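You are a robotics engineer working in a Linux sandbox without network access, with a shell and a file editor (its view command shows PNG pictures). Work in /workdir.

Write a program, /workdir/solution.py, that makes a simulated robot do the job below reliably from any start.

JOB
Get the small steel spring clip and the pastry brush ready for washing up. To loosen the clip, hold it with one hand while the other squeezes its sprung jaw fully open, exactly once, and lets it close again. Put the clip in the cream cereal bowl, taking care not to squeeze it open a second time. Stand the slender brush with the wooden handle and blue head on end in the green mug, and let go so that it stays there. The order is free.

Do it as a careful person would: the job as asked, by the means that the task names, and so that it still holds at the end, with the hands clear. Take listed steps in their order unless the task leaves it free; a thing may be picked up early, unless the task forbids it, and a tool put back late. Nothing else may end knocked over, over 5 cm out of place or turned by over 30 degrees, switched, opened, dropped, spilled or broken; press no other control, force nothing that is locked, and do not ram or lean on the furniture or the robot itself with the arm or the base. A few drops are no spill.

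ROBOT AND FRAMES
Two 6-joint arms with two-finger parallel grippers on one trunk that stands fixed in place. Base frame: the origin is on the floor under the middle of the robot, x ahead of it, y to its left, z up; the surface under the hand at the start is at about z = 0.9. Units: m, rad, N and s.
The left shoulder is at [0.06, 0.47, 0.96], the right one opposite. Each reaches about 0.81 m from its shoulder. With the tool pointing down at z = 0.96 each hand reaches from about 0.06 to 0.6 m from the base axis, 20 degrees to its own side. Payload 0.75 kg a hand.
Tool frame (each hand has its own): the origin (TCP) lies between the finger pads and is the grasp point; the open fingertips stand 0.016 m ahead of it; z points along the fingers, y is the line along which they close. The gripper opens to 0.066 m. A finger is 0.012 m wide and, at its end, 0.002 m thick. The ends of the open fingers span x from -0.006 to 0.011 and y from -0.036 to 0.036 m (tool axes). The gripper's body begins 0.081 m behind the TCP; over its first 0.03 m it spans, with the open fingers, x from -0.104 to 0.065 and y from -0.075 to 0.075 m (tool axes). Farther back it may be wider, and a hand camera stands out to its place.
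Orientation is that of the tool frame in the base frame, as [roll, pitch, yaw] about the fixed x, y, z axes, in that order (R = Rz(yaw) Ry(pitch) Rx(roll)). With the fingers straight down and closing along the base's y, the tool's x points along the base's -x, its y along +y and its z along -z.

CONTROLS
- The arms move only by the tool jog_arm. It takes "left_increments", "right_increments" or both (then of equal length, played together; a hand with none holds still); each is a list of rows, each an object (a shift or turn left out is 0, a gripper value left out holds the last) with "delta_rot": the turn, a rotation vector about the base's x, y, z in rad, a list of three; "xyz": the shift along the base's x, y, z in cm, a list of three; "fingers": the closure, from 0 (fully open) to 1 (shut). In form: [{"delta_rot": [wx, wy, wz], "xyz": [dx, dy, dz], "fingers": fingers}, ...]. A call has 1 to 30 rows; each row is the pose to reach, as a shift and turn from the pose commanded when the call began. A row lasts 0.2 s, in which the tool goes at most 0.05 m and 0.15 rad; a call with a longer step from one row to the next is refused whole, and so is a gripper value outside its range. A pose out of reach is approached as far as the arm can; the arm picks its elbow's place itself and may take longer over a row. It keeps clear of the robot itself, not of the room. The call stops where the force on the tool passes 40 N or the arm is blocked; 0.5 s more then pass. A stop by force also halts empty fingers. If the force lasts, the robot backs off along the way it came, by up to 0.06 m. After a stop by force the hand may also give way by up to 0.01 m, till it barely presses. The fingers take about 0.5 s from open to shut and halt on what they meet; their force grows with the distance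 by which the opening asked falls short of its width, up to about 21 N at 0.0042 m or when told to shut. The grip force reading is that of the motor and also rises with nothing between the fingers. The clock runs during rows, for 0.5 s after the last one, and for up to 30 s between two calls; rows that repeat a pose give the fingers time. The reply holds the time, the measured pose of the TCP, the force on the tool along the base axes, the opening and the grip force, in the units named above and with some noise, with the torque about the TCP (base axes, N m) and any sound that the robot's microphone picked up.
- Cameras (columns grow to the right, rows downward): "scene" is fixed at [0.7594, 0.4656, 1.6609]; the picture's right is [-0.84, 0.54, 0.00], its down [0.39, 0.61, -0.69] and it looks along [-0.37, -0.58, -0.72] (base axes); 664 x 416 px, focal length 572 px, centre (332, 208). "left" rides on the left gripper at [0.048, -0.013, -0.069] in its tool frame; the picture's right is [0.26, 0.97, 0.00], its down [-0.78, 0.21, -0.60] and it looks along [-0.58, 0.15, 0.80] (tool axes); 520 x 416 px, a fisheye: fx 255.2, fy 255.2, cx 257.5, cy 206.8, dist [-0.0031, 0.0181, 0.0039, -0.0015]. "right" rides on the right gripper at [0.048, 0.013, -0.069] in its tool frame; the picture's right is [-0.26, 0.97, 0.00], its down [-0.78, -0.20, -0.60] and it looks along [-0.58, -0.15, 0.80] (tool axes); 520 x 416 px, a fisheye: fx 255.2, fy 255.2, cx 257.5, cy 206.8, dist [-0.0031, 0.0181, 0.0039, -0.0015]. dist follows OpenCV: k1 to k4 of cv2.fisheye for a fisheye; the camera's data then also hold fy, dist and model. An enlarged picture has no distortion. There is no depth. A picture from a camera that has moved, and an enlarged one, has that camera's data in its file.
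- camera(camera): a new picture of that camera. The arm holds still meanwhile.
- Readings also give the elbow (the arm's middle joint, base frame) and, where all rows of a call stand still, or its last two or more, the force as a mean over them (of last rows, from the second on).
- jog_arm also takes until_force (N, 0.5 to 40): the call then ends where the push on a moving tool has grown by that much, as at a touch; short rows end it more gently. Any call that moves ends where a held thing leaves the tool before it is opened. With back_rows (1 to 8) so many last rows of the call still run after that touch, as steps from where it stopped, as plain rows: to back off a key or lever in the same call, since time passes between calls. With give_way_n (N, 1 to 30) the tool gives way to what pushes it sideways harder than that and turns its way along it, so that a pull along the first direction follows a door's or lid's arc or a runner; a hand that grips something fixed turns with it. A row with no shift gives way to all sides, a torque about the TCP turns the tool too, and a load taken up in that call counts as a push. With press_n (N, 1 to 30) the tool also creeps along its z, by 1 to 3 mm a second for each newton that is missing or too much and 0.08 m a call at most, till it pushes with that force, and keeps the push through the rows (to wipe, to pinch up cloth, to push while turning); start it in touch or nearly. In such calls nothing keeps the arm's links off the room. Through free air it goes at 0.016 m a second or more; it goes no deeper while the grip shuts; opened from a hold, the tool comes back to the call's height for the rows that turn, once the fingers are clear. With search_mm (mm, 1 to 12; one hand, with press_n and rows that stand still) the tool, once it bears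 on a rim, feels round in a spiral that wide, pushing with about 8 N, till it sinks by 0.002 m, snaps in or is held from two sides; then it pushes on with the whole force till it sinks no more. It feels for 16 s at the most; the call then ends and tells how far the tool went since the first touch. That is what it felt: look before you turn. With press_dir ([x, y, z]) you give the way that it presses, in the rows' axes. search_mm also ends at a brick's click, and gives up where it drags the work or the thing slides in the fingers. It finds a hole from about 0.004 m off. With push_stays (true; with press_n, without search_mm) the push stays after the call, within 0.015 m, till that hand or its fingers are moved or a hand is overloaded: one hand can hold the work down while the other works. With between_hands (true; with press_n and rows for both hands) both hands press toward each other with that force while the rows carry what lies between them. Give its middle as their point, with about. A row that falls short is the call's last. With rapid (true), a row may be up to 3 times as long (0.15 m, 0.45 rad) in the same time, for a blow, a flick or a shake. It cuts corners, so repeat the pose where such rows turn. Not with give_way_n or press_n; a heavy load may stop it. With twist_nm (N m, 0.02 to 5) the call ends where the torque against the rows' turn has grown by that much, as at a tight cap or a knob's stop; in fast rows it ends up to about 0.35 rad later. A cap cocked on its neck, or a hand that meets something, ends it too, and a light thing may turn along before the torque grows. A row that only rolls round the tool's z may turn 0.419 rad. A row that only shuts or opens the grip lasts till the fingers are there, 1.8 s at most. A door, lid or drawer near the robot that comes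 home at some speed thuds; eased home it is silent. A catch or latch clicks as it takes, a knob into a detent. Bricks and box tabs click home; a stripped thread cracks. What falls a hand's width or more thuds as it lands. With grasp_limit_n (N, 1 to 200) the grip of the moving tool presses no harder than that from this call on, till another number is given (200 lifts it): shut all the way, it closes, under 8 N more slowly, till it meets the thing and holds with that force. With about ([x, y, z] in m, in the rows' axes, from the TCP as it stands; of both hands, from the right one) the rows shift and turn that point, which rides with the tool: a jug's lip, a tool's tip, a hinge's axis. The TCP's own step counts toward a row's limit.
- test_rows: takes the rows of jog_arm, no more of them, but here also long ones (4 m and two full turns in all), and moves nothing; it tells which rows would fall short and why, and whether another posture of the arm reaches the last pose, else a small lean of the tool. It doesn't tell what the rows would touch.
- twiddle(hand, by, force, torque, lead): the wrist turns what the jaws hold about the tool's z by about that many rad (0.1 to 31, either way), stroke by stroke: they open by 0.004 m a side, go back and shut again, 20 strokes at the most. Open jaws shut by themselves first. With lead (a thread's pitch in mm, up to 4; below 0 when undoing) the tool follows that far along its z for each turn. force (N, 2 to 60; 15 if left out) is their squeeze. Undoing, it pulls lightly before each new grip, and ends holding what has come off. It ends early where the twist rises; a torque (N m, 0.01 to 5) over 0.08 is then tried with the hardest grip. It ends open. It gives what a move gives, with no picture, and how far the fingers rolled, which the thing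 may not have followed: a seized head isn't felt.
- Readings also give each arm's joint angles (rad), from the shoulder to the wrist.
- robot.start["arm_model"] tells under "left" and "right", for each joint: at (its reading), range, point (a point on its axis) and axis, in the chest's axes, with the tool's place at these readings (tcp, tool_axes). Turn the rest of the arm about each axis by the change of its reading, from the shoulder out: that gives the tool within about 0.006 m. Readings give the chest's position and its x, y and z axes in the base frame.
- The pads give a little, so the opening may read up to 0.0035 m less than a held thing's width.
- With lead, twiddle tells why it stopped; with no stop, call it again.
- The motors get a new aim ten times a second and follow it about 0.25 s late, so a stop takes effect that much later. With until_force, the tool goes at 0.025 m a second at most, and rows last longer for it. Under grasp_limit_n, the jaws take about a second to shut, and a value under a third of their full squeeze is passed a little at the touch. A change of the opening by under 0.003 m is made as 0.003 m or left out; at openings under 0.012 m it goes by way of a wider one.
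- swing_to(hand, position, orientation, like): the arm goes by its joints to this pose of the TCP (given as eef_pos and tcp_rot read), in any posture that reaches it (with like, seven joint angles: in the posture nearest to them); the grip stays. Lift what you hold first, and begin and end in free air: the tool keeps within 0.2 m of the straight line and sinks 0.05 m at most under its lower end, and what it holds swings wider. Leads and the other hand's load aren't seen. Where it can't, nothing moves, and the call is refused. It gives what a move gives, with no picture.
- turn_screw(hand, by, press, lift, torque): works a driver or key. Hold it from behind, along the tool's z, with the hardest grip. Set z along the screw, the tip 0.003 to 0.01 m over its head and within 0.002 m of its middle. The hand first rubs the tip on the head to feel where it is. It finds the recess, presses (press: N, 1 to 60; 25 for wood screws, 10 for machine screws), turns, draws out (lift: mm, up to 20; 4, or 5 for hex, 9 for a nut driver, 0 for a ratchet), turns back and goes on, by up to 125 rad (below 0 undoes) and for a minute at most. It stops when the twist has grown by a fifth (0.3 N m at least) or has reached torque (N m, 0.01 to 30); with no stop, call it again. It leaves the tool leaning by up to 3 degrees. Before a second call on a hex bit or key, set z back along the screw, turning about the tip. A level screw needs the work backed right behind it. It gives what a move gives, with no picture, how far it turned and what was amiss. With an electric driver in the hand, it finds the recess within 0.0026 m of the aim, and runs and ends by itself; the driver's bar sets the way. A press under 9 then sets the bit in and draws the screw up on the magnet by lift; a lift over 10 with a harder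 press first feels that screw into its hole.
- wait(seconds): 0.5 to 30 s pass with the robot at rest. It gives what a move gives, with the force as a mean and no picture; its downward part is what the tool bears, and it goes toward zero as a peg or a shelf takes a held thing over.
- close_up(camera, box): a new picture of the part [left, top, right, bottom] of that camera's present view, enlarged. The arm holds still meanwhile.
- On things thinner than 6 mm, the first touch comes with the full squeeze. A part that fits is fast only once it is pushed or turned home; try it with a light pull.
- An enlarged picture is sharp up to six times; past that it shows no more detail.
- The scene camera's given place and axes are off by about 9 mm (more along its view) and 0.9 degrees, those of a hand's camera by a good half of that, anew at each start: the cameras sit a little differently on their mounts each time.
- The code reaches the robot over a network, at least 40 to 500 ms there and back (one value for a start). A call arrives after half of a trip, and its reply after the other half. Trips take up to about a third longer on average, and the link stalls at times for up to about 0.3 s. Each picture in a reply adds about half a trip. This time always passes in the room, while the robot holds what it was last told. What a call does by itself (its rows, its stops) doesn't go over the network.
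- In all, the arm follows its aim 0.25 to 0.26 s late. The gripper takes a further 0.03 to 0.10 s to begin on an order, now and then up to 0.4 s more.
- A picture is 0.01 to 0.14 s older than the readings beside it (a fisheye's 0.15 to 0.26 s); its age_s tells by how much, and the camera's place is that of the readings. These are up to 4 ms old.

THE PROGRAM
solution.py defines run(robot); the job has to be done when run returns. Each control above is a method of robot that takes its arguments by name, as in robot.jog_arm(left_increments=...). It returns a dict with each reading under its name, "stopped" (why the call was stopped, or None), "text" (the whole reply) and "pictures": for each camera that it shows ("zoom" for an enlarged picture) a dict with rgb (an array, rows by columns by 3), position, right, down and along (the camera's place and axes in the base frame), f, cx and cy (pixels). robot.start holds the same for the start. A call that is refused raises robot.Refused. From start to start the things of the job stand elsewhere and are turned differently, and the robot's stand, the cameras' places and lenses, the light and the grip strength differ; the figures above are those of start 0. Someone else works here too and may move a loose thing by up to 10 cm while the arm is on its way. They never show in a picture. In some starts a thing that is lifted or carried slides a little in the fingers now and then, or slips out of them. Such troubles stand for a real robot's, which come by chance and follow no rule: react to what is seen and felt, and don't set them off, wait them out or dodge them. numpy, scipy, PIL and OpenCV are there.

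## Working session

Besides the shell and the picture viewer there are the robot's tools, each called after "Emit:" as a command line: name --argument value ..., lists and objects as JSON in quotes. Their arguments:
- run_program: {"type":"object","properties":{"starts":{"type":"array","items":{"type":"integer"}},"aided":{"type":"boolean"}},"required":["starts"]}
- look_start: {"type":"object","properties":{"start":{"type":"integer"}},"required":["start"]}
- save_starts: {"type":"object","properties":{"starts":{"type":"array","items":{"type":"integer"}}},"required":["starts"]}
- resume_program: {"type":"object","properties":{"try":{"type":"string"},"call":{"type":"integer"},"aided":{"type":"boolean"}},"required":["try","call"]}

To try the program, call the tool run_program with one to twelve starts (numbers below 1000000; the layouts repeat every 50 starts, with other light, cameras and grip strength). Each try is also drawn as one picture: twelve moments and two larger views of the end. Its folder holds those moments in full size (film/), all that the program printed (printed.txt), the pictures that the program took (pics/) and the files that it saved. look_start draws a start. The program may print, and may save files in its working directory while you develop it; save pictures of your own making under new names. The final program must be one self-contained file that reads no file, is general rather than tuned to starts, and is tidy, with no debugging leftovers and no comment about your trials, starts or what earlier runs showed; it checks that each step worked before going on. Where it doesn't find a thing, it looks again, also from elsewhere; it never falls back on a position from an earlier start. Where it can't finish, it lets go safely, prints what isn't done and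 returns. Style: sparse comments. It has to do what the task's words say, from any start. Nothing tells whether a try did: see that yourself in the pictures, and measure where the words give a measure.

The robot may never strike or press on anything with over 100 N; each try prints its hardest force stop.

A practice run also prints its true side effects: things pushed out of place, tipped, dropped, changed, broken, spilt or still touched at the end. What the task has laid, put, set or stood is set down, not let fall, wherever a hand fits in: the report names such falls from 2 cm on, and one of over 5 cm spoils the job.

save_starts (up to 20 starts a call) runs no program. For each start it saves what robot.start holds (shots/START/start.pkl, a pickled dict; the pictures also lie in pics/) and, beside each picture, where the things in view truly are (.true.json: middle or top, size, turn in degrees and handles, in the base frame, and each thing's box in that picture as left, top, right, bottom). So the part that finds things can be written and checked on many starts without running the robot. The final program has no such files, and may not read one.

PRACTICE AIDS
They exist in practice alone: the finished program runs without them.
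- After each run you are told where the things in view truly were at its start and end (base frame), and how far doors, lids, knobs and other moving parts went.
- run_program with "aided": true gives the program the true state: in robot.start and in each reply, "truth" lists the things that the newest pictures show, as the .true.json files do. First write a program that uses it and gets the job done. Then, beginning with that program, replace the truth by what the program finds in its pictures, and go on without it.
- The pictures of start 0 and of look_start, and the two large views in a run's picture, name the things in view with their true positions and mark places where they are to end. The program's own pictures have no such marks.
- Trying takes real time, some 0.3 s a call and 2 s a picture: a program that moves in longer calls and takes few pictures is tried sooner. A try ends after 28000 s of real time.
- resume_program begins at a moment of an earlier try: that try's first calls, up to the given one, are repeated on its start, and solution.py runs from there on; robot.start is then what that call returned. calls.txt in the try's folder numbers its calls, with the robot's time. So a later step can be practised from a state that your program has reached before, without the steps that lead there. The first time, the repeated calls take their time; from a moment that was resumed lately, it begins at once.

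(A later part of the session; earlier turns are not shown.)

Emit:
run_program --starts '[5636,5687,5738,5789,5840,5891,5942,5993,6044,6095,6146,6197]'

```text
start 5636: the program ran to its end; ended at 791 s after 275 calls; force stops 0; side effects: none; picture: runs/025_start5636/film.png
truly, at the start (base frame, m): wire hanging clip middle [0.315, 0.166, 0.906], turned -143.0 degrees; clip jaw middle [0.3, 0.185, 0.925], turned to -20.0 degrees (shut -20.0, open 24.0); used cereal bowl middle [0.653, 0.164, 0.934], turned 63.0 degrees; oil brush middle [0.407, 0.075, 0.906], turned 64.0 degrees; dial middle [0.615, -0.51, 0.948], turned to 0.0 degrees (shut 0.0, open 355.0); kitchen timer middle [0.615, -0.51, 0.917], turned -90.0 degrees; used teaspoon middle [0.61, 0.31, 0.907], turned -10.0 degrees; burnt milk pan middle [0.615, -0.3, 0.949], turned -82.0 degrees
truly, at the end (base frame, m): wire hanging clip middle [0.662, 0.169, 0.924], turned -173.0 degrees; clip jaw middle [0.634, 0.159, 0.915], turned to -20.0 degrees (shut -20.0, open 24.0); used cereal bowl middle [0.653, 0.164, 0.934], turned 63.0 degrees; oil brush middle [0.617, -0.018, 0.997], turned -166.0 degrees; mug top [0.587, -0.025, 0.907], turned -169.0 degrees; dial middle [0.615, -0.51, 0.948], turned to 0.0 degrees (shut 0.0, open 355.0); kitchen timer middle [0.615, -0.51, 0.917], turned -90.0 degrees
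truly, parts that move: clip jaw turns from -20 (shut) to 24 (open) degrees: -20 at the start, -20 to 24 on the way, -20 at the end; dial turns from 0 (shut) to 355 (open) degrees: 0 at the start, 0 to 0 on the way, 0 at the end; cutlery unit drawer slides from 0 (shut) to 565 (open) mm: 0 at the start, 0 to 0 on the way, 0 at the end; left china cupboard door turns from 0 (shut) to 108 (open) degrees: 0 at the start, 0 to 0 on the way, 0 at the end; kettle lid turns from 0 (shut) to 82 (open) degrees: -0 at the start, -0 to -0 on the way, -0 at the end
Setback: the brush has left the right hand.
Setback: the brush has left the right hand.
Done.

start 5687: the program ran to its end; ended at 339 s after 124 calls; force stops 0; side effects: none; picture: runs/025_start5687/film.png
truly, at the start (base frame, m): wire hanging clip middle [0.408, 0.194, 0.906], turned 12.0 degrees; clip jaw middle [0.414, 0.17, 0.925], turned to -20.0 degrees (shut -20.0, open 24.0); used cereal bowl middle [0.563, 0.165, 0.934], turned 172.0 degrees; oil brush middle [0.362, -0.052, 0.906], turned 125.0 degrees; mug top [0.539, -0.022, 0.907], turned 164.0 degrees; dial middle [0.565, -0.51, 0.948], turned to 0.0 degrees (shut 0.0, open 355.0); kitchen timer middle [0.565, -0.51, 0.917], turned -90.0 degrees; used mug middle [0.522, -0.017, 0.947], turned 164.0 degrees; used teaspoon middle [0.56, 0.31, 0.907], turned -10.0 degrees; burnt milk pan middle [0.565, -0.3, 0.949], turned -82.0 degrees; kettle lid middle [0.644, -0.697, 1.115], turned to -0.0 degrees (shut 0.0, open 82.0); cutlery unit drawer middle [0.498, 0.22, 0.777], slid to 0.0 (shut 0.0, open 0.565)
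truly, at the end (base frame, m): wire hanging clip middle [0.553, 0.158, 0.919], turned 122.0 degrees; clip jaw middle [0.575, 0.174, 0.935], turned to -20.0 degrees (shut -20.0, open 24.0); used cereal bowl middle [0.561, 0.164, 0.934], turned 169.0 degrees; oil brush middle [0.571, -0.012, 1.004], turned -158.0 degrees; mug top [0.539, -0.022, 0.907], turned 164.0 degrees; dial middle [0.565, -0.51, 0.948], turned to 0.0 degrees (shut 0.0, open 355.0); kitchen timer middle [0.565, -0.51, 0.917], turned -90.0 degrees; burnt milk pan middle [0.565, -0.3, 0.949], turned -82.0 degrees; used teaspoon middle [0.56, 0.31, 0.907], turned -10.0 degrees
truly, parts that move: clip jaw turns from -20 (shut) to 24 (open) degrees: -20 at the start, -20 to 24 on the way, -20 at the end; dial turns from 0 (shut) to 355 (open) degrees: 0 at the start, 0 to 0 on the way, 0 at the end; kettle lid turns from 0 (shut) to 82 (open) degrees: -0 at the start, -0 to -0 on the way, -0 at the end; cutlery unit drawer slides from 0 (shut) to 565 (open) mm: 0 at the start, 0 to 0 on the way, 0 at the end
Setback: the brush is not where it was.
Done.

start 5738: the program ran to its end; ended at 287 s after 105 calls; force stops 0; side effects: none; picture: runs/025_start5738/film.png
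truly, at the start (base frame, m): wire hanging clip middle [0.412, 0.186, 0.906], turned 21.0 degrees; clip jaw middle [0.421, 0.163, 0.925], turned to -20.0 degrees (shut -20.0, open 24.0); used cereal bowl middle [0.584, 0.087, 0.934], turned -158.0 degrees; oil brush middle [0.362, -0.006, 0.906], turned -40.0 degrees; mug top [0.536, -0.117, 0.907], turned 46.0 degrees; used mug middle [0.549, -0.104, 0.947], turned 46.0 degrees; used teaspoon middle [0.61, 0.26, 0.907], turned -10.0 degrees
truly, at the end (base frame, m): wire hanging clip middle [0.592, 0.094, 0.92], turned -22.0 degrees; clip jaw middle [0.583, 0.069, 0.935], turned to -20.0 degrees (shut -20.0, open 24.0); used cereal bowl middle [0.584, 0.087, 0.934], turned -158.0 degrees; oil brush middle [0.566, -0.102, 1.006], turned -152.0 degrees; mug top [0.536, -0.117, 0.907], turned 46.0 degrees; dial middle [0.615, -0.56, 0.948], turned to 0.0 degrees (shut 0.0, open 355.0); kitchen timer middle [0.615, -0.56, 0.917], turned -90.0 degrees; burnt milk pan middle [0.615, -0.35, 0.949], turned -82.0 degrees
truly, parts that move: clip jaw turns from -20 (shut) to 24 (open) degrees: -20 at the start, -20 to 24 on the way, -20 at the end; dial turns from 0 (shut) to 355 (open) degrees: 0 at the start, 0 to 0 on the way, 0 at the end; cutlery unit drawer slides from 0 (shut) to 565 (open) mm: 0 at the start, 0 to 0 on the way, 0 at the end
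Done.

start 5789: the program ran to its end; ended at 316 s after 110 calls; force stops 0; side effects: none; picture: runs/025_start5789/film.png
truly, at the start (base frame, m): wire hanging clip middle [0.428, 0.289, 0.906], turned 158.0 degrees; clip jaw middle [0.436, 0.312, 0.925], turned to -20.0 degrees (shut -20.0, open 24.0); used cereal bowl middle [0.688, 0.1, 0.934], turned 97.0 degrees; oil brush middle [0.411, 0.008, 0.906], turned -50.0 degrees; dial middle [0.615, -0.51, 0.948], turned to 0.0 degrees (shut 0.0, open 355.0); kitchen timer middle [0.615, -0.51, 0.917], turned -90.0 degrees; used teaspoon middle [0.61, 0.31, 0.907], turned -10.0 degrees; burnt milk pan middle [0.615, -0.3, 0.949], turned -82.0 degrees
truly, at the end (base frame, m): wire hanging clip middle [0.675, 0.119, 0.929], turned 114.0 degrees; clip jaw middle [0.687, 0.095, 0.914], turned to -20.0 degrees (shut -20.0, open 24.0); used cereal bowl middle [0.688, 0.1, 0.934], turned 97.0 degrees; oil brush middle [0.615, -0.062, 1.002], turned -120.0 degrees; mug top [0.597, -0.09, 0.907], turned 170.0 degrees; dial middle [0.615, -0.51, 0.948], turned to 0.0 degrees (shut 0.0, open 355.0); kitchen timer middle [0.615, -0.51, 0.917], turned -90.0 degrees
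truly, parts that move: clip jaw turns from -20 (shut) to 24 (open) degrees: -20 at the start, -20 to 24 on the way, -20 at the end; dial turns from 0 (shut) to 355 (open) degrees: 0 at the start, 0 to 0 on the way, 0 at the end; cutlery unit drawer slides from 0 (shut) to 565 (open) mm: 0 at the start, 0 to 0 on the way, 0 at the end
Setback: the bowl is farther than expected.
Done.

start 5840: the program ran to its end; ended at 293 s after 109 calls; force stops 0; side effects: none; picture: runs/025_start5840/film.png
truly, at the start (base frame, m): wire hanging clip middle [0.464, 0.232, 0.906], turned 106.0 degrees; used cereal bowl middle [0.587, 0.005, 0.934], turned -176.0 degrees; oil brush middle [0.383, -0.156, 0.906], turned 79.0 degrees; used mug middle [0.578, -0.16, 0.947], turned 171.0 degrees
truly, at the end (base frame, m): wire hanging clip middle [0.604, -0.003, 0.926], turned 153.0 degrees; clip jaw middle [0.576, 0.006, 0.915], turned to -20.0 degrees (shut -20.0, open 24.0); used cereal bowl middle [0.587, 0.005, 0.934], turned -175.0 degrees; oil brush middle [0.622, -0.146, 0.997], turned -149.0 degrees; mug top [0.596, -0.163, 0.907], turned 171.0 degrees; burnt milk pan middle [0.615, -0.4, 0.949], turned -82.0 degrees; dial middle [0.615, -0.61, 0.948], turned to 0.0 degrees (shut 0.0, open 355.0)
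truly, parts that move: clip jaw turns from -20 (shut) to 24 (open) degrees: -20 at the start, -20 to 24 on the way, -20 at the end; dial turns from 0 (shut) to 355 (open) degrees: 0 at the start, 0 to 0 on the way, 0 at the end; cutlery unit drawer slides from 0 (shut) to 565 (open) mm: 0 at the start, 0 to 0 on the way, 0 at the end
Done.

start 5891: the program ran to its end; ended at 312 s after 114 calls; force stops 0; side effects: none; picture: runs/025_start5891/film.png
truly, at the start (base frame, m): wire hanging clip middle [0.432, 0.257, 0.906], turned -167.0 degrees; clip jaw middle [0.426, 0.281, 0.925], turned to -20.0 degrees (shut -20.0, open 24.0); used cereal bowl middle [0.596, 0.129, 0.934], turned -87.0 degrees; oil brush middle [0.386, -0.137, 0.906], turned 67.0 degrees; dial middle [0.615, -0.51, 0.948], turned to 0.0 degrees (shut 0.0, open 355.0); kitchen timer middle [0.615, -0.51, 0.917], turned -90.0 degrees; burnt milk pan middle [0.615, -0.3, 0.949], turned -82.0 degrees
truly, at the end (base frame, m): wire hanging clip middle [0.607, 0.135, 0.92], turned -26.0 degrees; clip jaw middle [0.595, 0.111, 0.935], turned to -20.0 degrees (shut -20.0, open 24.0); used cereal bowl middle [0.596, 0.129, 0.934], turned -87.0 degrees; oil brush middle [0.598, -0.031, 1.005], turned -166.0 degrees; mug top [0.565, -0.038, 0.907], turned 151.0 degrees; dial middle [0.615, -0.51, 0.948], turned to 0.0 degrees (shut 0.0, open 355.0); kitchen timer middle [0.615, -0.51, 0.917], turned -90.0 degrees
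truly, parts that move: clip jaw turns from -20 (shut) to 24 (open) degrees: -20 at the start, -20 to 24 on the way, -20 at the end; dial turns from 0 (shut) to 355 (open) degrees: 0 at the start, 0 to 0 on the way, 0 at the end; cutlery unit drawer slides from 0 (shut) to 565 (open) mm: 0 at the start, 0 to 0 on the way, 0 at the end; left china cupboard door turns from 0 (shut) to 108 (open) degrees: 0 at the start, 0 to 0 on the way, 0 at the end
Done.

start 5942: the program ran to its end; ended at 296 s after 110 calls; force stops 0; side effects: none; picture: runs/025_start5942/film.png
truly, at the start (base frame, m): wire hanging clip middle [0.342, 0.338, 0.906], turned -58.0 degrees; clip jaw middle [0.322, 0.325, 0.925], turned to -20.0 degrees (shut -20.0, open 24.0); used cereal bowl middle [0.693, 0.133, 0.934], turned -93.0 degrees; oil brush middle [0.337, -0.129, 0.906], turned 55.0 degrees; mug top [0.494, -0.039, 0.907], turned -82.0 degrees; dial middle [0.565, -0.51, 0.948], turned to 0.0 degrees (shut 0.0, open 355.0); kitchen timer middle [0.565, -0.51, 0.917], turned -90.0 degrees; used teaspoon middle [0.56, 0.31, 0.907], turned -10.0 degrees; burnt milk pan middle [0.565, -0.3, 0.949], turned -82.0 degrees; kettle lid middle [0.644, -0.697, 1.115], turned to -0.0 degrees (shut 0.0, open 82.0); cutlery unit drawer middle [0.498, 0.22, 0.777], slid to 0.0 (shut 0.0, open 0.565); used mug middle [0.496, -0.057, 0.947], turned -82.0 degrees
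truly, at the end (base frame, m): wire hanging clip middle [0.702, 0.139, 0.924], turned 171.0 degrees; clip jaw middle [0.672, 0.137, 0.915], turned to -20.0 degrees (shut -20.0, open 24.0); used cereal bowl middle [0.693, 0.133, 0.934], turned -93.0 degrees; oil brush middle [0.51, -0.012, 0.998], turned -127.0 degrees; mug top [0.494, -0.039, 0.907], turned -82.0 degrees; dial middle [0.565, -0.51, 0.948], turned to 0.0 degrees (shut 0.0, open 355.0); kitchen timer middle [0.565, -0.51, 0.917], turned -90.0 degrees; burnt milk pan middle [0.565, -0.3, 0.949], turned -82.0 degrees; kettle lid middle [0.644, -0.697, 1.115], turned to -0.0 degrees (shut 0.0, open 82.0)
truly, parts that move: clip jaw turns from -20 (shut) to 24 (open) degrees: -20 at the start, -20 to 24 on the way, -20 at the end; dial turns from 0 (shut) to 355 (open) degrees: 0 at the start, 0 to 0 on the way, 0 at the end; kettle lid turns from 0 (shut) to 82 (open) degrees: -0 at the start, -0 to -0 on the way, -0 at the end; cutlery unit drawer slides from 0 (shut) to 565 (open) mm: 0 at the start, 0 to 0 on the way, 0 at the end
Done.

start 5993: the program ran to its end; ended at 454 s after 154 calls; force stops 1, the hardest at 40 N; side effects: none; picture: runs/025_start5993/film.png
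truly, at the start (base frame, m): wire hanging clip middle [0.573, 0.123, 0.906], turned -34.0 degrees; clip jaw middle [0.56, 0.102, 0.925], turned to -20.0 degrees (shut -20.0, open 24.0); used cereal bowl middle [0.681, 0.116, 0.934], turned -106.0 degrees; oil brush middle [0.381, 0.011, 0.906], turned 171.0 degrees; used mug middle [0.534, -0.115, 0.947], turned -129.0 degrees; burnt milk pan middle [0.615, -0.35, 0.949], turned -82.0 degrees
truly, at the end (base frame, m): wire hanging clip middle [0.669, 0.119, 0.941], turned 159.0 degrees; clip jaw middle [0.672, 0.117, 0.91], turned to -20.0 degrees (shut -20.0, open 24.0); used cereal bowl middle [0.681, 0.116, 0.934], turned -106.0 degrees; oil brush middle [0.577, -0.112, 1.006], turned 164.0 degrees; mug top [0.545, -0.101, 0.907], turned -129.0 degrees; dial middle [0.615, -0.56, 0.948], turned to 0.0 degrees (shut 0.0, open 355.0); burnt milk pan middle [0.615, -0.35, 0.949], turned -82.0 degrees; kitchen timer middle [0.615, -0.56, 0.917], turned -90.0 degrees
truly, parts that move: clip jaw turns from -20 (shut) to 24 (open) degrees: -20 at the start, -20 to 24 on the way, -20 at the end; dial turns from 0 (shut) to 355 (open) degrees: 0 at the start, 0 to 0 on the way, 0 at the end; cutlery unit drawer slides from 0 (shut) to 565 (open) mm: 0 at the start, 0 to 0 on the way, 0 at the end
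Setback: the brush is not where it was.
Setback: the brush lies otherwise than expected.
Done.

start 6044: the program ran to its end; ended at 456 s after 155 calls; force stops 0; side effects: none; picture: runs/025_start6044/film.png
truly, at the start (base frame, m): wire hanging clip middle [0.532, 0.211, 0.906], turned 114.0 degrees; used cereal bowl middle [0.718, 0.177, 0.934], turned 161.0 degrees; oil brush middle [0.372, -0.005, 0.906], turned 26.0 degrees; dial middle [0.615, -0.51, 0.948], turned to 0.0 degrees (shut 0.0, open 355.0); kitchen timer middle [0.615, -0.51, 0.917], turned -90.0 degrees; used mug middle [0.584, -0.066, 0.947], turned -84.0 degrees; used teaspoon middle [0.61, 0.31, 0.907], turned -10.0 degrees; burnt milk pan middle [0.615, -0.3, 0.949], turned -82.0 degrees; cutlery unit drawer middle [0.548, 0.22, 0.777], slid to 0.0 (shut 0.0, open 0.565)
truly, at the end (base frame, m): wire hanging clip middle [0.746, 0.174, 0.932], turned -14.0 degrees; clip jaw middle [0.721, 0.18, 0.914], turned to -20.0 degrees (shut -20.0, open 24.0); used cereal bowl middle [0.718, 0.177, 0.934], turned 161.0 degrees; oil brush middle [0.596, -0.021, 0.997], turned -117.0 degrees; mug top [0.582, -0.048, 0.907], turned -84.0 degrees; dial middle [0.615, -0.51, 0.948], turned to 0.0 degrees (shut 0.0, open 355.0); kitchen timer middle [0.615, -0.51, 0.917], turned -90.0 degrees
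truly, parts that move: dial turns from 0 (shut) to 355 (open) degrees: 0 at the start, 0 to 0 on the way, 0 at the end; cutlery unit drawer slides from 0 (shut) to 565 (open) mm: 0 at the start, 0 to 0 on the way, 0 at the end; clip jaw turns from -20 (shut) to 24 (open) degrees: -20 at the start, -20 to 24 on the way, -20 at the end
Setback: the brush is not where it was.
Done.

start 6095: the program ran to its end; ended at 302 s after 110 calls; force stops 0; side effects: none; picture: runs/025_start6095/film.png
truly, at the start (base frame, m): wire hanging clip middle [0.513, 0.139, 0.906], turned 110.0 degrees; clip jaw middle [0.536, 0.148, 0.925], turned to -20.0 degrees (shut -20.0, open 24.0); used cereal bowl middle [0.683, 0.069, 0.934], turned 2.0 degrees; oil brush middle [0.263, -0.104, 0.906], turned -73.0 degrees; mug top [0.536, -0.139, 0.907], turned -131.0 degrees; used mug middle [0.524, -0.153, 0.947], turned -131.0 degrees; burnt milk pan middle [0.565, -0.4, 0.949], turned -82.0 degrees
truly, at the end (base frame, m): wire hanging clip middle [0.656, 0.091, 0.938], turned 149.0 degrees; clip jaw middle [0.67, 0.081, 0.912], turned to -20.0 degrees (shut -20.0, open 24.0); used cereal bowl middle [0.683, 0.069, 0.934], turned 2.0 degrees; oil brush middle [0.556, -0.112, 1.004], turned -128.0 degrees; mug top [0.536, -0.139, 0.907], turned -131.0 degrees; burnt milk pan middle [0.565, -0.4, 0.949], turned -82.0 degrees; dial middle [0.565, -0.61, 0.948], turned to 0.0 degrees (shut 0.0, open 355.0); kitchen timer middle [0.565, -0.61, 0.917], turned -90.0 degrees
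truly, parts that move: clip jaw turns from -20 (shut) to 24 (open) degrees: -20 at the start, -20 to 24 on the way, -20 at the end; dial turns from 0 (shut) to 355 (open) degrees: 0 at the start, 0 to 0 on the way, 0 at the end; cutlery unit drawer slides from 0 (shut) to 565 (open) mm: 0 at the start, 0 to 0 on the way, 0 at the end
Done.

start 6146: the program ran to its end; ended at 306 s after 113 calls; force stops 0; side effects: none; picture: runs/025_start6146/film.png
truly, at the start (base frame, m): wire hanging clip middle [0.504, 0.122, 0.906], turned 138.0 degrees; clip jaw middle [0.52, 0.141, 0.925], turned to -20.0 degrees (shut -20.0, open 24.0); used cereal bowl middle [0.656, 0.12, 0.934], turned -113.0 degrees; oil brush middle [0.34, -0.204, 0.906], turned -59.0 degrees; used mug middle [0.524, -0.091, 0.947], turned 97.0 degrees; used teaspoon middle [0.56, 0.26, 0.907], turned -10.0 degrees; burnt milk pan middle [0.565, -0.35, 0.949], turned -82.0 degrees; cutlery unit drawer middle [0.498, 0.17, 0.777], slid to 0.0 (shut 0.0, open 0.565)
truly, at the end (base frame, m): wire hanging clip middle [0.624, 0.12, 0.936], turned -180.0 degrees; used cereal bowl middle [0.656, 0.12, 0.934], turned -113.0 degrees; oil brush middle [0.547, -0.087, 0.997], turned -135.0 degrees; mug top [0.526, -0.109, 0.907], turned 97.0 degrees; dial middle [0.565, -0.56, 0.948], turned to 0.0 degrees (shut 0.0, open 355.0); kitchen timer middle [0.565, -0.56, 0.917], turned -90.0 degrees; burnt milk pan middle [0.565, -0.35, 0.949], turned -82.0 degrees
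truly, parts that move: clip jaw turns from -20 (shut) to 24 (open) degrees: -20 at the start, -20 to 24 on the way, -20 at the end; cutlery unit drawer slides from 0 (shut) to 565 (open) mm: 0 at the start, 0 to 0 on the way, 0 at the end; dial turns from 0 (shut) to 355 (open) degrees: 0 at the start, 0 to 0 on the way, 0 at the end
Done.

start 6197: the program ran to its end; ended at 362 s after 120 calls; force stops 0; side effects: none; picture: runs/025_start6197/film.png
truly, at the start (base frame, m): wire hanging clip middle [0.319, 0.255, 0.906], turned -88.0 degrees; clip jaw middle [0.295, 0.253, 0.925], turned to -20.0 degrees (shut -20.0, open 24.0); used cereal bowl middle [0.534, 0.151, 0.934], turned -88.0 degrees; oil brush middle [0.318, -0.072, 0.906], turned -29.0 degrees; mug top [0.501, -0.059, 0.907], turned 33.0 degrees; dial middle [0.565, -0.51, 0.948], turned to 0.0 degrees (shut 0.0, open 355.0); kitchen timer middle [0.565, -0.51, 0.917], turned -90.0 degrees; used teaspoon middle [0.56, 0.31, 0.907], turned -10.0 degrees; burnt milk pan middle [0.565, -0.3, 0.949], turned -82.0 degrees; kettle lid middle [0.644, -0.697, 1.115], turned to -0.0 degrees (shut 0.0, open 82.0); cutlery unit drawer middle [0.498, 0.22, 0.777], slid to 0.0 (shut 0.0, open 0.565)
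truly, at the end (base frame, m): wire hanging clip middle [0.546, 0.146, 0.921], turned -95.0 degrees; clip jaw middle [0.519, 0.147, 0.936], turned to -20.0 degrees (shut -20.0, open 24.0); used cereal bowl middle [0.534, 0.151, 0.934], turned -88.0 degrees; oil brush middle [0.524, -0.035, 1.003], turned -133.0 degrees; mug top [0.501, -0.059, 0.907], turned 33.0 degrees; dial middle [0.565, -0.51, 0.948], turned to 0.0 degrees (shut 0.0, open 355.0); kitchen timer middle [0.565, -0.51, 0.917], turned -90.0 degrees; burnt milk pan middle [0.565, -0.3, 0.949], turned -82.0 degrees; used teaspoon middle [0.56, 0.31, 0.907], turned -10.0 degrees; kettle lid middle [0.644, -0.697, 1.115], turned to -0.0 degrees (shut 0.0, open 82.0)
truly, parts that move: clip jaw turns from -20 (shut) to 24 (open) degrees: -20 at the start, -20 to 24 on the way, -20 at the end; dial turns from 0 (shut) to 355 (open) degrees: 0 at the start, 0 to 0 on the way, 0 at the end; kettle lid turns from 0 (shut) to 82 (open) degrees: -0 at the start, -0 to -0 on the way, -0 at the end; cutlery unit drawer slides from 0 (shut) to 565 (open) mm: 0 at the start, 0 to 0 on the way, 0 at the end
Setback: the brush lies otherwise than expected.
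Done.
```

```bash
cd /workdir; sed -n 1010,1420p solution.py
```

```text
    return best_of(map(search, np.linspace(-0.048, 0.018, 12)))


# ---------------------------------------------------------------- the room

def trace(corners):
    return np.concatenate([np.linspace(a, b, int(np.hypot(*np.subtract(b, a)) / 3) + 2)
                           for a, b in zip(corners, corners[1:])]) / 1000


# The middle of each vessel's wall, as radius and height; the mug's handle may be on any side.
WALLS = {"bowl": trace([(0, 6), (33, 6.5), (45, 13.5), (55.5, 24.3), (64, 37), (70, 51.6), (73, 66)]),
         "mug": trace([(0, 93), (37, 93), (42, 83), (64, 83), (76, 68), (72, 42), (37, 15), (37, 0)])}
BODIES = {"clip": np.array([[*p, 0.001 + 0.15 * max(0, p[2] - 0.015)] for p in [*clip_wire(0.012)[0], *CLIP_CORNERS]]),
          "brush": np.array([[x, 0, 0, 0.007] for x in np.arange(-0.2, -0.06, 0.01)]
                            + [[x, y, 0, 0.006] for x in np.arange(-0.055, 0, 0.01) for y in (-0.012, 0.012)])}
GRIPS = {"clip": HOOK, "brush": np.array([-0.145, 0.0, 0.0])}
STEMS = {"clip": unit([1.0, 0.0, 0.147]), "brush": unit([-1.0, 0.0, 0.0])}  # toward the end that is gripped
CLUTTER = TABLE + 0.115  # above the crockery


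def grip_height(name, T):
    return 0.005 if name == "brush" else np.max((HOOK - CLIP_CORNERS) @ T[2, :3]) + 0.0004


def at_rest(name, T):
    """A seen pose, set level."""
    if name in WALLS:
        R, point = np.eye(3), WALLS[name][:, 1].max() * UP
    else:
        rests = RESTS if name == "clip" else [np.eye(3), rx(np.pi)]
        R, point = rz(heading(T[:3, 0])) @ max(rests, key=lambda rest: rest[2] @ T[2, :3]), GRIPS[name]
    return through(R, point, apply(T, point))


def seated(name, grip):
    """A thing's pose in the tool frame once the pads have squared and centred it."""
    core, faces = apply(inv(grip), TIP) * [1, 0, 0] + GRIPS[name] * UP, [[0, 1, 0], np.cross(STEMS[name], [0, 1, 0])]
    axis = max(faces @ grip[:3, :3].T, key=lambda face: abs(face[1]))
    return through(rot(np.cross(axis, [0, np.sign(axis[1]), 0])) @ grip[:3, :3], core, apply(grip, core) * [1, 0, 1])


def headroom(spheres):
    """How far parts stay above the crockery, which is taller toward the wall, and ahead of the robot's mast."""
    above = spheres[:, 2] - CLUTTER - 0.5 * (spheres[:, 0] - 0.62).clip(0)
    return np.min(np.minimum(above, np.hypot(spheres[:, 0], spheres[:, 1]) - 0.1) - spheres[:, 3])


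def apart(a, b):
    return np.min(cdist(a[:, :3], b[:, :3]) - a[:, 3:] - b[:, 3])


class Room:
    """Where the things of the job were last seen, and where the counter was seen to be bare."""

    def __init__(self):
        self.things = {}
        self.bare = np.zeros(GRID.shape[:2], bool)
        self.space = self.unknown = np.zeros(GRID.shape[:2])

    def chart(self, view):
        uv = view.project(GRID)
        seen = (sample(view.free, uv) > 0.99) & (view.scale(GRID) > 450)
        near = seen & (np.abs(GRID[..., 0] - 0.4) < 0.12) & (np.abs(GRID[..., 1]) < 0.35)
        if near.sum() < 500:
            return
        tints = sample(view.tints(), uv)
        edges = sample(cv2.dilate(np.linalg.norm(view.slopes(), axis=2), np.ones((3, 3))), uv)
        plain = seen & (edges < 1.0) & (np.abs(tints - np.median(tints[near], 0)) < [3.0, 0.9, 0.7, 1.1]).all(2)
        labels, count = ndimage.label(ndimage.binary_opening(plain, iterations=2))
        sizes = np.bincount(labels[near], minlength=count + 1)
        self.bare |= (labels > 0) & (sizes[labels] > 250)
        self.refresh()

    def refresh(self):
        self.space = CELL * ndimage.distance_transform_edt(ndimage.binary_closing(self.bare))
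        low = self.bare | ((np.cumsum(self.bare, 0) == 0) & (GRID[..., 0] < 0.35))
        for name in set(BODIES) & set(self.things):
            spots = apply(self.things[name], BODIES[name][::3, :3])
            low |= cdist(GRID.reshape(-1, 3)[:, :2], spots[:, :2]).min(1).reshape(low.shape) < 0.035
        self.unknown = ndimage.uniform_filter(ndimage.binary_dilation(
            ndimage.binary_opening(~low, iterations=4), iterations=4).astype(float), 5)

    @staticmethod
    def read(chart, points):
        cells = np.rint((np.asarray(points)[..., :2] - GRID[0, 0, :2]) / CELL).astype(int)
        return chart[tuple(np.clip(cells, 0, np.array(chart.shape) - 1).T)]

    def clearance(self, spheres, ignore=()):
        """The least distance from parts to the known things."""
        least = 1.0
        for name, T in self.things.items():
            if name in ignore:
                continue
            if name in WALLS:
                d = spheres[:, :3] - T[:3, 3]
                distance = cdist(np.c_[np.hypot(d[:, 0], d[:, 1]), d[:, 2]], WALLS[name]).min(1)
                least = min(least, np.min(distance - spheres[:, 3]) - 0.0025)
            else:
                least = min(least, apart(spheres, placed(T, BODIES[name])))
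        return least

    def risk(self, spheres):
        """How deep the bulky parts dip to where unknown things may stand."""
        bulky = spheres[spheres[:, 3] > 0.012]
        return np.max((CLUTTER - bulky[:, 2] + bulky[:, 3]).clip(0) * self.read(self.unknown, bulky))


# ---------------------------------------------------------------- planning

GAPE = {"clip": 0.030, "brush": 0.040}  # the fingers' opening around each thing
CLIP_MIDDLE = np.array([0.016, 0.0, 0.012])
MUG_FLOOR, OVER_MUG = 0.015, 0.125


def short(value, wanted):
    return max(0.0, wanted - value)


def strain(q):
    """How awkward a posture is."""
    return 0.1 * abs(q[3]) + short(q[4], 0.6) + short(q[2], 0.8) + short(2.8, abs(q[5])) + short(2.0, q[4])


def bearing(arm, place):
    return heading(place - arm.kin.shoulder)


def hover(arm, T, load=None, spare=0.6):
    """A pose above the crockery with a straight way down to T, or None."""
    parts = placed(T, hand_spheres(0.04) if load is None else np.r_[hand_spheres(0.04), load])
    rise = max(0.02, 0.006 - headroom(parts))
    for slant in (0.0, 0.25, 0.5, 0.75):
        above = shifted(T, rise * (UP - slant * rz(bearing(arm, T[:3, 3]))[:, 0]))
        if arm.kin.inverse(above, spare) is not None and arm.line(T, above, spare, 0.05):
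            return above
    return None


def route(room, arm, goal):
    """Joint waypoints that keep above the crockery and clear of the other arm, or None."""
    other = arm.other.spheres(arm.other.q)

    def margins(q):
        parts = arm.spheres(q)
        return np.array([headroom(parts), apart(parts, other), room.clearance(parts), 0.8 - parts[:, 0].max(),
                         parts[-1, 0] - 0.3 if arm.load else 1.0])

    def clear(a, b):
        steps = RANDOM.permutation(np.linspace(a, b, int(np.abs(b - a).max() / 0.08) + 3)[1:])
        return all(arm.kin.allows(q, -0.3) and np.all(margins(q) > needed) for q in steps)

    wanted, slack = [0.025, 0.06, 0.04, 0.0, 0.02], [0.004, 0.005, 0.004, 0.01, 0.02]
    needed = np.min([wanted, margins(arm.q), margins(goal)], 0) - slack
    if clear(arm.q, goal):
        return [goal]
    for spread in np.linspace(0.05, 1.0, 400):
        shares = np.sort(np.array([[0.25], [0.75]]) + spread * RANDOM.normal(0, 0.4, (2, 6)), 0).clip(0, 1)
        noise = RANDOM.normal([0, -0.3, 0, 0, 0, 0], [0.3, 0.3, 0.4, 0.2, 0.4, 0.1], (2, 6))
        path = [arm.q, *(arm.q + shares * (goal - arm.q) + spread * noise), goal]
        if all(clear(a, b) for a, b in zip(path, path[1:])):
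            return path[1:]
    return None


def plan_view(arm, points, distance, dip, swing=0.0, postures=()):
    """A pose whose camera has these points in view, looking down by about dip and across the arm by about swing.
    It leaves room for further postures of the other arm."""
    target, other = points.mean(0), np.concatenate([arm.other.spheres(q) for q in [arm.other.q, *postures]])
    window, aside = arm.window(), 0.5 * bool(arm.load)

    def tool(x):
        sight = arm.mount[:3, :3] @ unit([aside * np.sign(x[4]), -0.35 - 0.3 * aside, 1])
        F = rz(bearing(arm, target) + x[0]) @ ry(np.pi / 2 + x[1]) @ rz(x[2])
        R = F @ rot(np.arccos(sight[2]) * unit(np.cross(sight, UP)))
        return through(R, arm.mount[:3, 3], target - x[3] * F[:, 2])

    def cost(x):
        T = tool(x)
        q = arm.kin.inverse(T)
        if q is None:
            return np.inf
        parts = arm.spheres(q)
        if headroom(parts) < 0.005 or apart(parts, other) < 0.06:
            return np.inf
        return (3 * (1 - window.sees(apply(inv(T), points)).mean()) + 0.5 * abs(x[0] - swing) + abs(x[1] - dip)
                + 5 * abs(x[3] - distance) + 0.5 * strain(q) + 0.1 * np.abs(q - arm.q).max())

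    low, high = [-1.3, max(0.15, dip - 0.7), -3, 0.8 * distance, -1], [1.3, dip + 0.4, 3, 1.8 * distance, 1]
    x, _ = cheapest(cost, low, high, 500)
    return None if x is None else tool(x)


def grasp_pose(name, lying, pitch, roll=0.0, yaw=0.0, along=0.0, flipped=False):
    """The fingertips at the counter around a thing, so far along from its grip and pitched toward its jaw or head."""
    R = rz(heading(lying[:3, :3] @ STEMS[name]) + yaw) @ rx(roll) @ ry(np.pi + pitch) @ rz(np.pi * flipped)
    depth = (min(grip_height(name, lying), 0.009) - 0.005 * abs(R[2, 0]) - 0.008 * abs(R[2, 1])) / -R[2, 2]
    return through(R, TIP - [0, 0, depth + 0.002 * (name == "brush")], apply(lying, GRIPS[name] + [along, 0, 0]))


def grasp_cost(room, arm, name, T, spare=1.3):
    q = arm.kin.inverse(T, spare)
    above = None if q is None else hover(arm, T, spare=spare / 2)
    if above is None:
        return np.inf
    parts = arm.spheres(q, GAPE[name])
    bulky = parts[parts[:, 3] > 0.012]
    clearance = min(room.clearance(parts + np.r_[s * (above - T)[:3, 3], 0], [name]) for s in (0, 0.25, 0.5))
    if clearance < 0.007 * (spare - 1) or np.min(bulky[:, 2] - bulky[:, 3]) < TABLE + 0.022:
        return np.inf
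    return 0.5 * strain(q) + 60 * short(clearance, 0.018) + 15 * room.risk(parts)


def plan_clip_grasp(room, arm, makeshift=False):
    """The tool's pose on the hook, leaning away from the lever (or None), and its cost.
    A makeshift grasp only serves to move the clip, and may be on the coil."""
    lying = room.things["clip"]

    def tool(x):
        along = -HOOK[0] if makeshift and x[3] > 0 and lying[2, 2] > 0.7 else -0.0075 * abs(lying[2, 1])
        return grasp_pose("clip", lying, *x[:3], along, makeshift and x[4] > 0)

    def cost(x):
        return grasp_cost(room, arm, "clip", tool(x), spare) + np.abs(x[:3] - [pitch, 0, 0]) @ [1, 2, 2.5]

    pitch, roll, yaw, spare = (0.0, 0.4, 0.35, 0.8) if makeshift else (0.4, 0.25, 0.2, 1.3)
    x, least = cheapest(cost, [-0.6 if makeshift else 0.12, -roll, -yaw, -1, -1], [0.62, roll, yaw, 1, 1])
    return (None if x is None else tool(x)), least


def plan_drop(room, arm, grip):
    """The pose that holds the clip as low in the bowl as the hand allows, or None, and its cost.
    Its free end is aimed a little too deep, since it swings in the fingers when it comes to rest on the bowl."""
    bowl, load = room.things["bowl"][:3, 3], placed(grip, BODIES["clip"])
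    window, rim, least = arm.window(), bowl + ring(*BOWL[-1], np.arange(40) * np.pi / 20), [np.inf]

    def tool(x):
        R = rz(bearing(arm, bowl)) @ rx(x[0]) @ ry(np.pi - x[1]) @ rz(x[2])
        return through(R, apply(grip, CLIP_MIDDLE), bowl + x[3:])

    def cost(x):
        T = tool(x)
        q = arm.kin.inverse(T)
        if q is None:
            return np.inf
        parts, clip, upward = arm.spheres(q, 0.026), placed(shifted(T, 0.007 * UP), load), (T @ grip)[2]
        air = room.clearance(clip, ["clip"])
        value = (100 * x[5] + 20 * np.hypot(x[3], x[4]) + 0.4 * strain(q) + 8 * room.risk(parts)
                 + 2 * short(max(abs(upward[1]), upward[2]), 0.3)  # so that it doesn't stand on its lever
                 + 300 * short(0.062, np.linalg.norm(clip[:, :2] - bowl[:2], axis=1).max())
                 + 80 * air + 600 * short(air, 0.004) + 600 * short(room.clearance(parts, ["clip"]), 0.007))
        if value < least[0]:
            above = hover(arm, T, load, 0.4)
            if above is None or min(room.clearance(np.r_[parts, clip] + np.r_[s * (above - T)[:3, 3], 0], ["clip"])
                                    - 0.001 - 0.01 * s for s in (0, 0.15, 0.3, 0.5)) < 0:
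                return np.inf
            value += 3 * short(window.sees(apply(inv(above), rim)).mean(), 0.5)
            least[0] = min(least[0], value)
        return value

    found = []
    for _ in range(3):
        least[0] = np.inf
        found.append(cheapest(cost, [-0.7, -0.4, -3.1, -0.035, -0.035, 0.014], [0.7, 1.35, 3.1, 0.035, 0.035, 0.062],
                              500, 500))
    x, value = min(found, key=lambda f: f[1])
    return (None if x is None else tool(x)), value


def pinch(share, side, slack=0.0):
    """The squeezing hand in the clip's frame, one pad on the lever's tip and one under the stem, and its opening."""
    slope = np.radians(8.5 + 24 * (1 - share))
    across, along = np.array([-np.sin(slope), 0, np.cos(slope)]), np.array([np.cos(slope), 0, np.sin(slope)])
    stem, tip = np.array([0.036, -0.001, 0.0093]), ry(share * JAW_TRAVEL) @ (CLIP_LEVER[3] - COIL) + COIL
    width = (tip - stem) @ across + WIRE
    y, z = side * across, np.cos(0.26) * np.array([0, side, 0]) + np.sin(0.26) * along
    middle = stem - 0.0087 * along + (width / 2 + slack) * across
    return through(np.c_[np.cross(y, z), y, z], TIP - [0, 0, 0.014], middle), width


def pinch_room(grip, side):
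    """The distance that the squeezing hand keeps from the holding one."""
    holding = placed(inv(grip), hand_spheres(0.012))
    return min(apart(holding, placed(T, hand_spheres(round(width + extra, 3))))
               for (T, width), extra in ((pinch(0, side), 0.014), (pinch(0.5, side), 0), (pinch(1, side), 0)))


def plan_meeting(room, holder):
    """Where to hold the clip for the other hand, and the side that hand comes from; or None."""
    squeezer, found = holder.other, []

    def clip(x):
        R = rz(bearing(holder, x[3:]) + x[0]) @ ry(np.pi - x[1]) @ rz(x[2])
        return pose(R @ holder.grip[:3, :3], x[3:])

    for side in (1, -1):
        if pinch_room(holder.grip, side) < 0.002 or holder.grip[0, 0] > 0:  # cramped, or hidden from the holding hand
            continue
        pinches = [pinch(0, side)[0] @ pose(p=[0, 0, -0.08]), pinch(0, side)[0], pinch(1, side)[0]]

        def cost(x):
            C = clip(x)
            held = holder.kin.inverse(C @ inv(holder.grip))
            qs = [None] if held is None else [squeezer.kin.inverse(C @ T, 3) for T in pinches]
            if any(q is None for q in qs) or np.ptp(qs, axis=0).max() > 1.0:
                return np.inf
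            if min(headroom(holder.spheres(held)), *[headroom(squeezer.spheres(q, 0.06)) - 0.01 for q in qs]) < 0:
                return np.inf
            return (0.5 * strain(held) + max(map(strain, qs)) + 2 * short(2.5, np.abs(qs)[:, 5].max()) + 4 * x[5]
                    + 8 * short(room.read(room.space, x[3:]), 0.1) + 0.05 * np.abs(held - holder.q).max())

        x, value = cheapest(cost, [-1.5, -0.5, -3.1, 0.3, -0.2, 1.02], [1.5, 1.5, 3.1, 0.45, 0.2, 1.2], 1500, 300)
        if x is not None:
            found.append((value, clip(x), side))
    return min(found, key=lambda f: f[0])[1:] if found else None


def plan_lay(room, arm, name, grip, takers):
    """A pose that lays a held thing on bare counter, where one of these arms can take it well; or None."""
    body, rest = BODIES[name], at_rest(name, pose(ry(np.pi)) @ grip)

    def lying(x):
        return through(rz(x[2]) @ rest[:3, :3], GRIPS[name], np.r_[x[:2], arm.floor + grip_height(name, rest)])

    def tool(x):
        T = lying(x) @ inv(grip)
        T = pose(rot(x[3] * np.cross(UP, T[:3, 2])) @ T[:3, :3], T[:3, 3])
        parts = placed(T, np.r_[hand_spheres(GAPE[name]), placed(grip, body)])
        return shifted(T, short(np.min(parts[:, 2] - parts[:, 3]), arm.floor - 0.003) * UP)

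    def cost(x):
        T = lying(x)
        value = (40 * short(room.read(room.space, placed(T, body)).min(), 0.05) + 3 * x[3]
                 + 60 * short(room.clearance(placed(T, body)), 0.05) + grasp_cost(room, arm, name, tool(x)))
        if takers and value < np.inf:
            value += min(grasp_cost(room, taker, name, grasp_pose(name, T, 0.4)) for taker in takers)
        return value

    x, _ = cheapest(cost, [0.3, -0.4, -np.pi, 0], [0.5, 0.4, np.pi, 1], 900, 400)
    return None if x is None else tool(x)


def stand_pose(room, arm, grip, swing, lean, height):
    """The tool's pose with the brush's end on the mug's axis and its handle leaning away from the hand."""
    mug = room.things["mug"][:3, 3]
    down = grip[:3, 0]
    ahead = unit(UP - down[2] * down)
    R = rz(bearing(arm, mug) + swing) @ ry(lean) @ np.array([ahead, np.cross(-down, ahead), -down])
    return through(R, grip[:3, 3], mug + height * UP)


def stand_cost(room, arm, grip, swing, lean):
    low = stand_pose(room, arm, grip, swing, lean, MUG_FLOOR)
    high, back = shifted(low, (OVER_MUG - MUG_FLOOR) * UP), low @ pose(p=[0, 0, -0.07])
    qs = [arm.kin.inverse(T, 1.6) for T in (low, high, back)]
    if any(q is None for q in qs) or np.ptp(qs, axis=0).max() > 1.2:
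        return np.inf
    parts = arm.spheres(qs[0], 0.045)
    clearance = room.clearance(parts, ["brush"])
    if clearance < 0.004 or np.min(parts[:, 2] - parts[:, 3]) < TABLE + 0.02:
        return np.inf
    return max(map(strain, qs)) + 60 * short(clearance, 0.025) + 25 * room.risk(parts) + 0.1 * abs(swing) - lean


def plan_stand(room, arm, grip):
    """The swing and lean with which to stand the brush in the mug, or None."""
    return cheapest(lambda x: stand_cost(room, arm, grip, *x), [-1.4, 0.08], [1.4, 0.24], 150, 60)[0]


def plan_brush_grasp(room, arm, makeshift=False):
    """The tool's pose on the handle, or None, and the cost of that grasp and of standing the brush with it."""
    lying = room.things["brush"]

    def tool(x):
        return grasp_pose("brush", lying, *x[:4], x[4] > 0)

    def cost(x):
        value = grasp_cost(room, arm, "brush", tool(x)) + np.abs(x[:4] - liked) @ [0.7, 3, 4, 15] + 0.4 * (x[4] > 0)
        return value if makeshift or value == np.inf else value + stand_cost(room, arm, inv(tool(x)) @ lying, x[5], 0.2)

    liked, along = ([0.2, 0, 0, 0.03], [-0.035, 0.065]) if makeshift else ([0.4, 0, 0, 0], [-0.008, 0.008])
    x, least = cheapest(cost, [-0.5, -0.2, -0.1, along[0], -1, -1.4], [0.6, 0.2, 0.1, along[1], 1, 1.4], 700, 300)
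    return (None if x is None else tool(x)), least


# ------------------------------------------------------------------ the job

LOOKOUTS = [(0.45, 0.15, 0.0), (0.45, -0.15, 0.0), (0.36, 0.32, 0.5), (0.36, -0.32, -0.5), (0.58, 0.05, 0.6),
            (0.58, -0.05, -0.6), (0.6, 0.3, -0.5), (0.6, -0.3, 0.5), (0.3, 0.01, 0.0)]  # x, y, swing
CLIP_LIKELY, CLIP_SURE, BRUSH_LIKELY = 0.33, 0.4, 0.45  # match scores


def behind(T, distance):
    return T @ pose(p=[0, 0, -distance])


class Job:
    def __init__(self, robot):
        self.room, self.scene = Room(), SceneCamera(robot)
        self.arms = left, right = Arm(robot, "left"), Arm(robot, "right")
        left.other, right.other = right, left
        self.things = self.room.things
        self.missed = {name: [] for name in [*BODIES, *WALLS]}  # where each thing was expected in vain
        self.offsets = []  # of each sighting from the one before
        self.squeezed = self.in_bowl = self.in_mug = False
        self.witness = None  # the hand that watches the mug, once the brush may be in it
        self.patience = 0

    def holder(self):
        return next((arm for arm in self.arms if arm.load), None)
```

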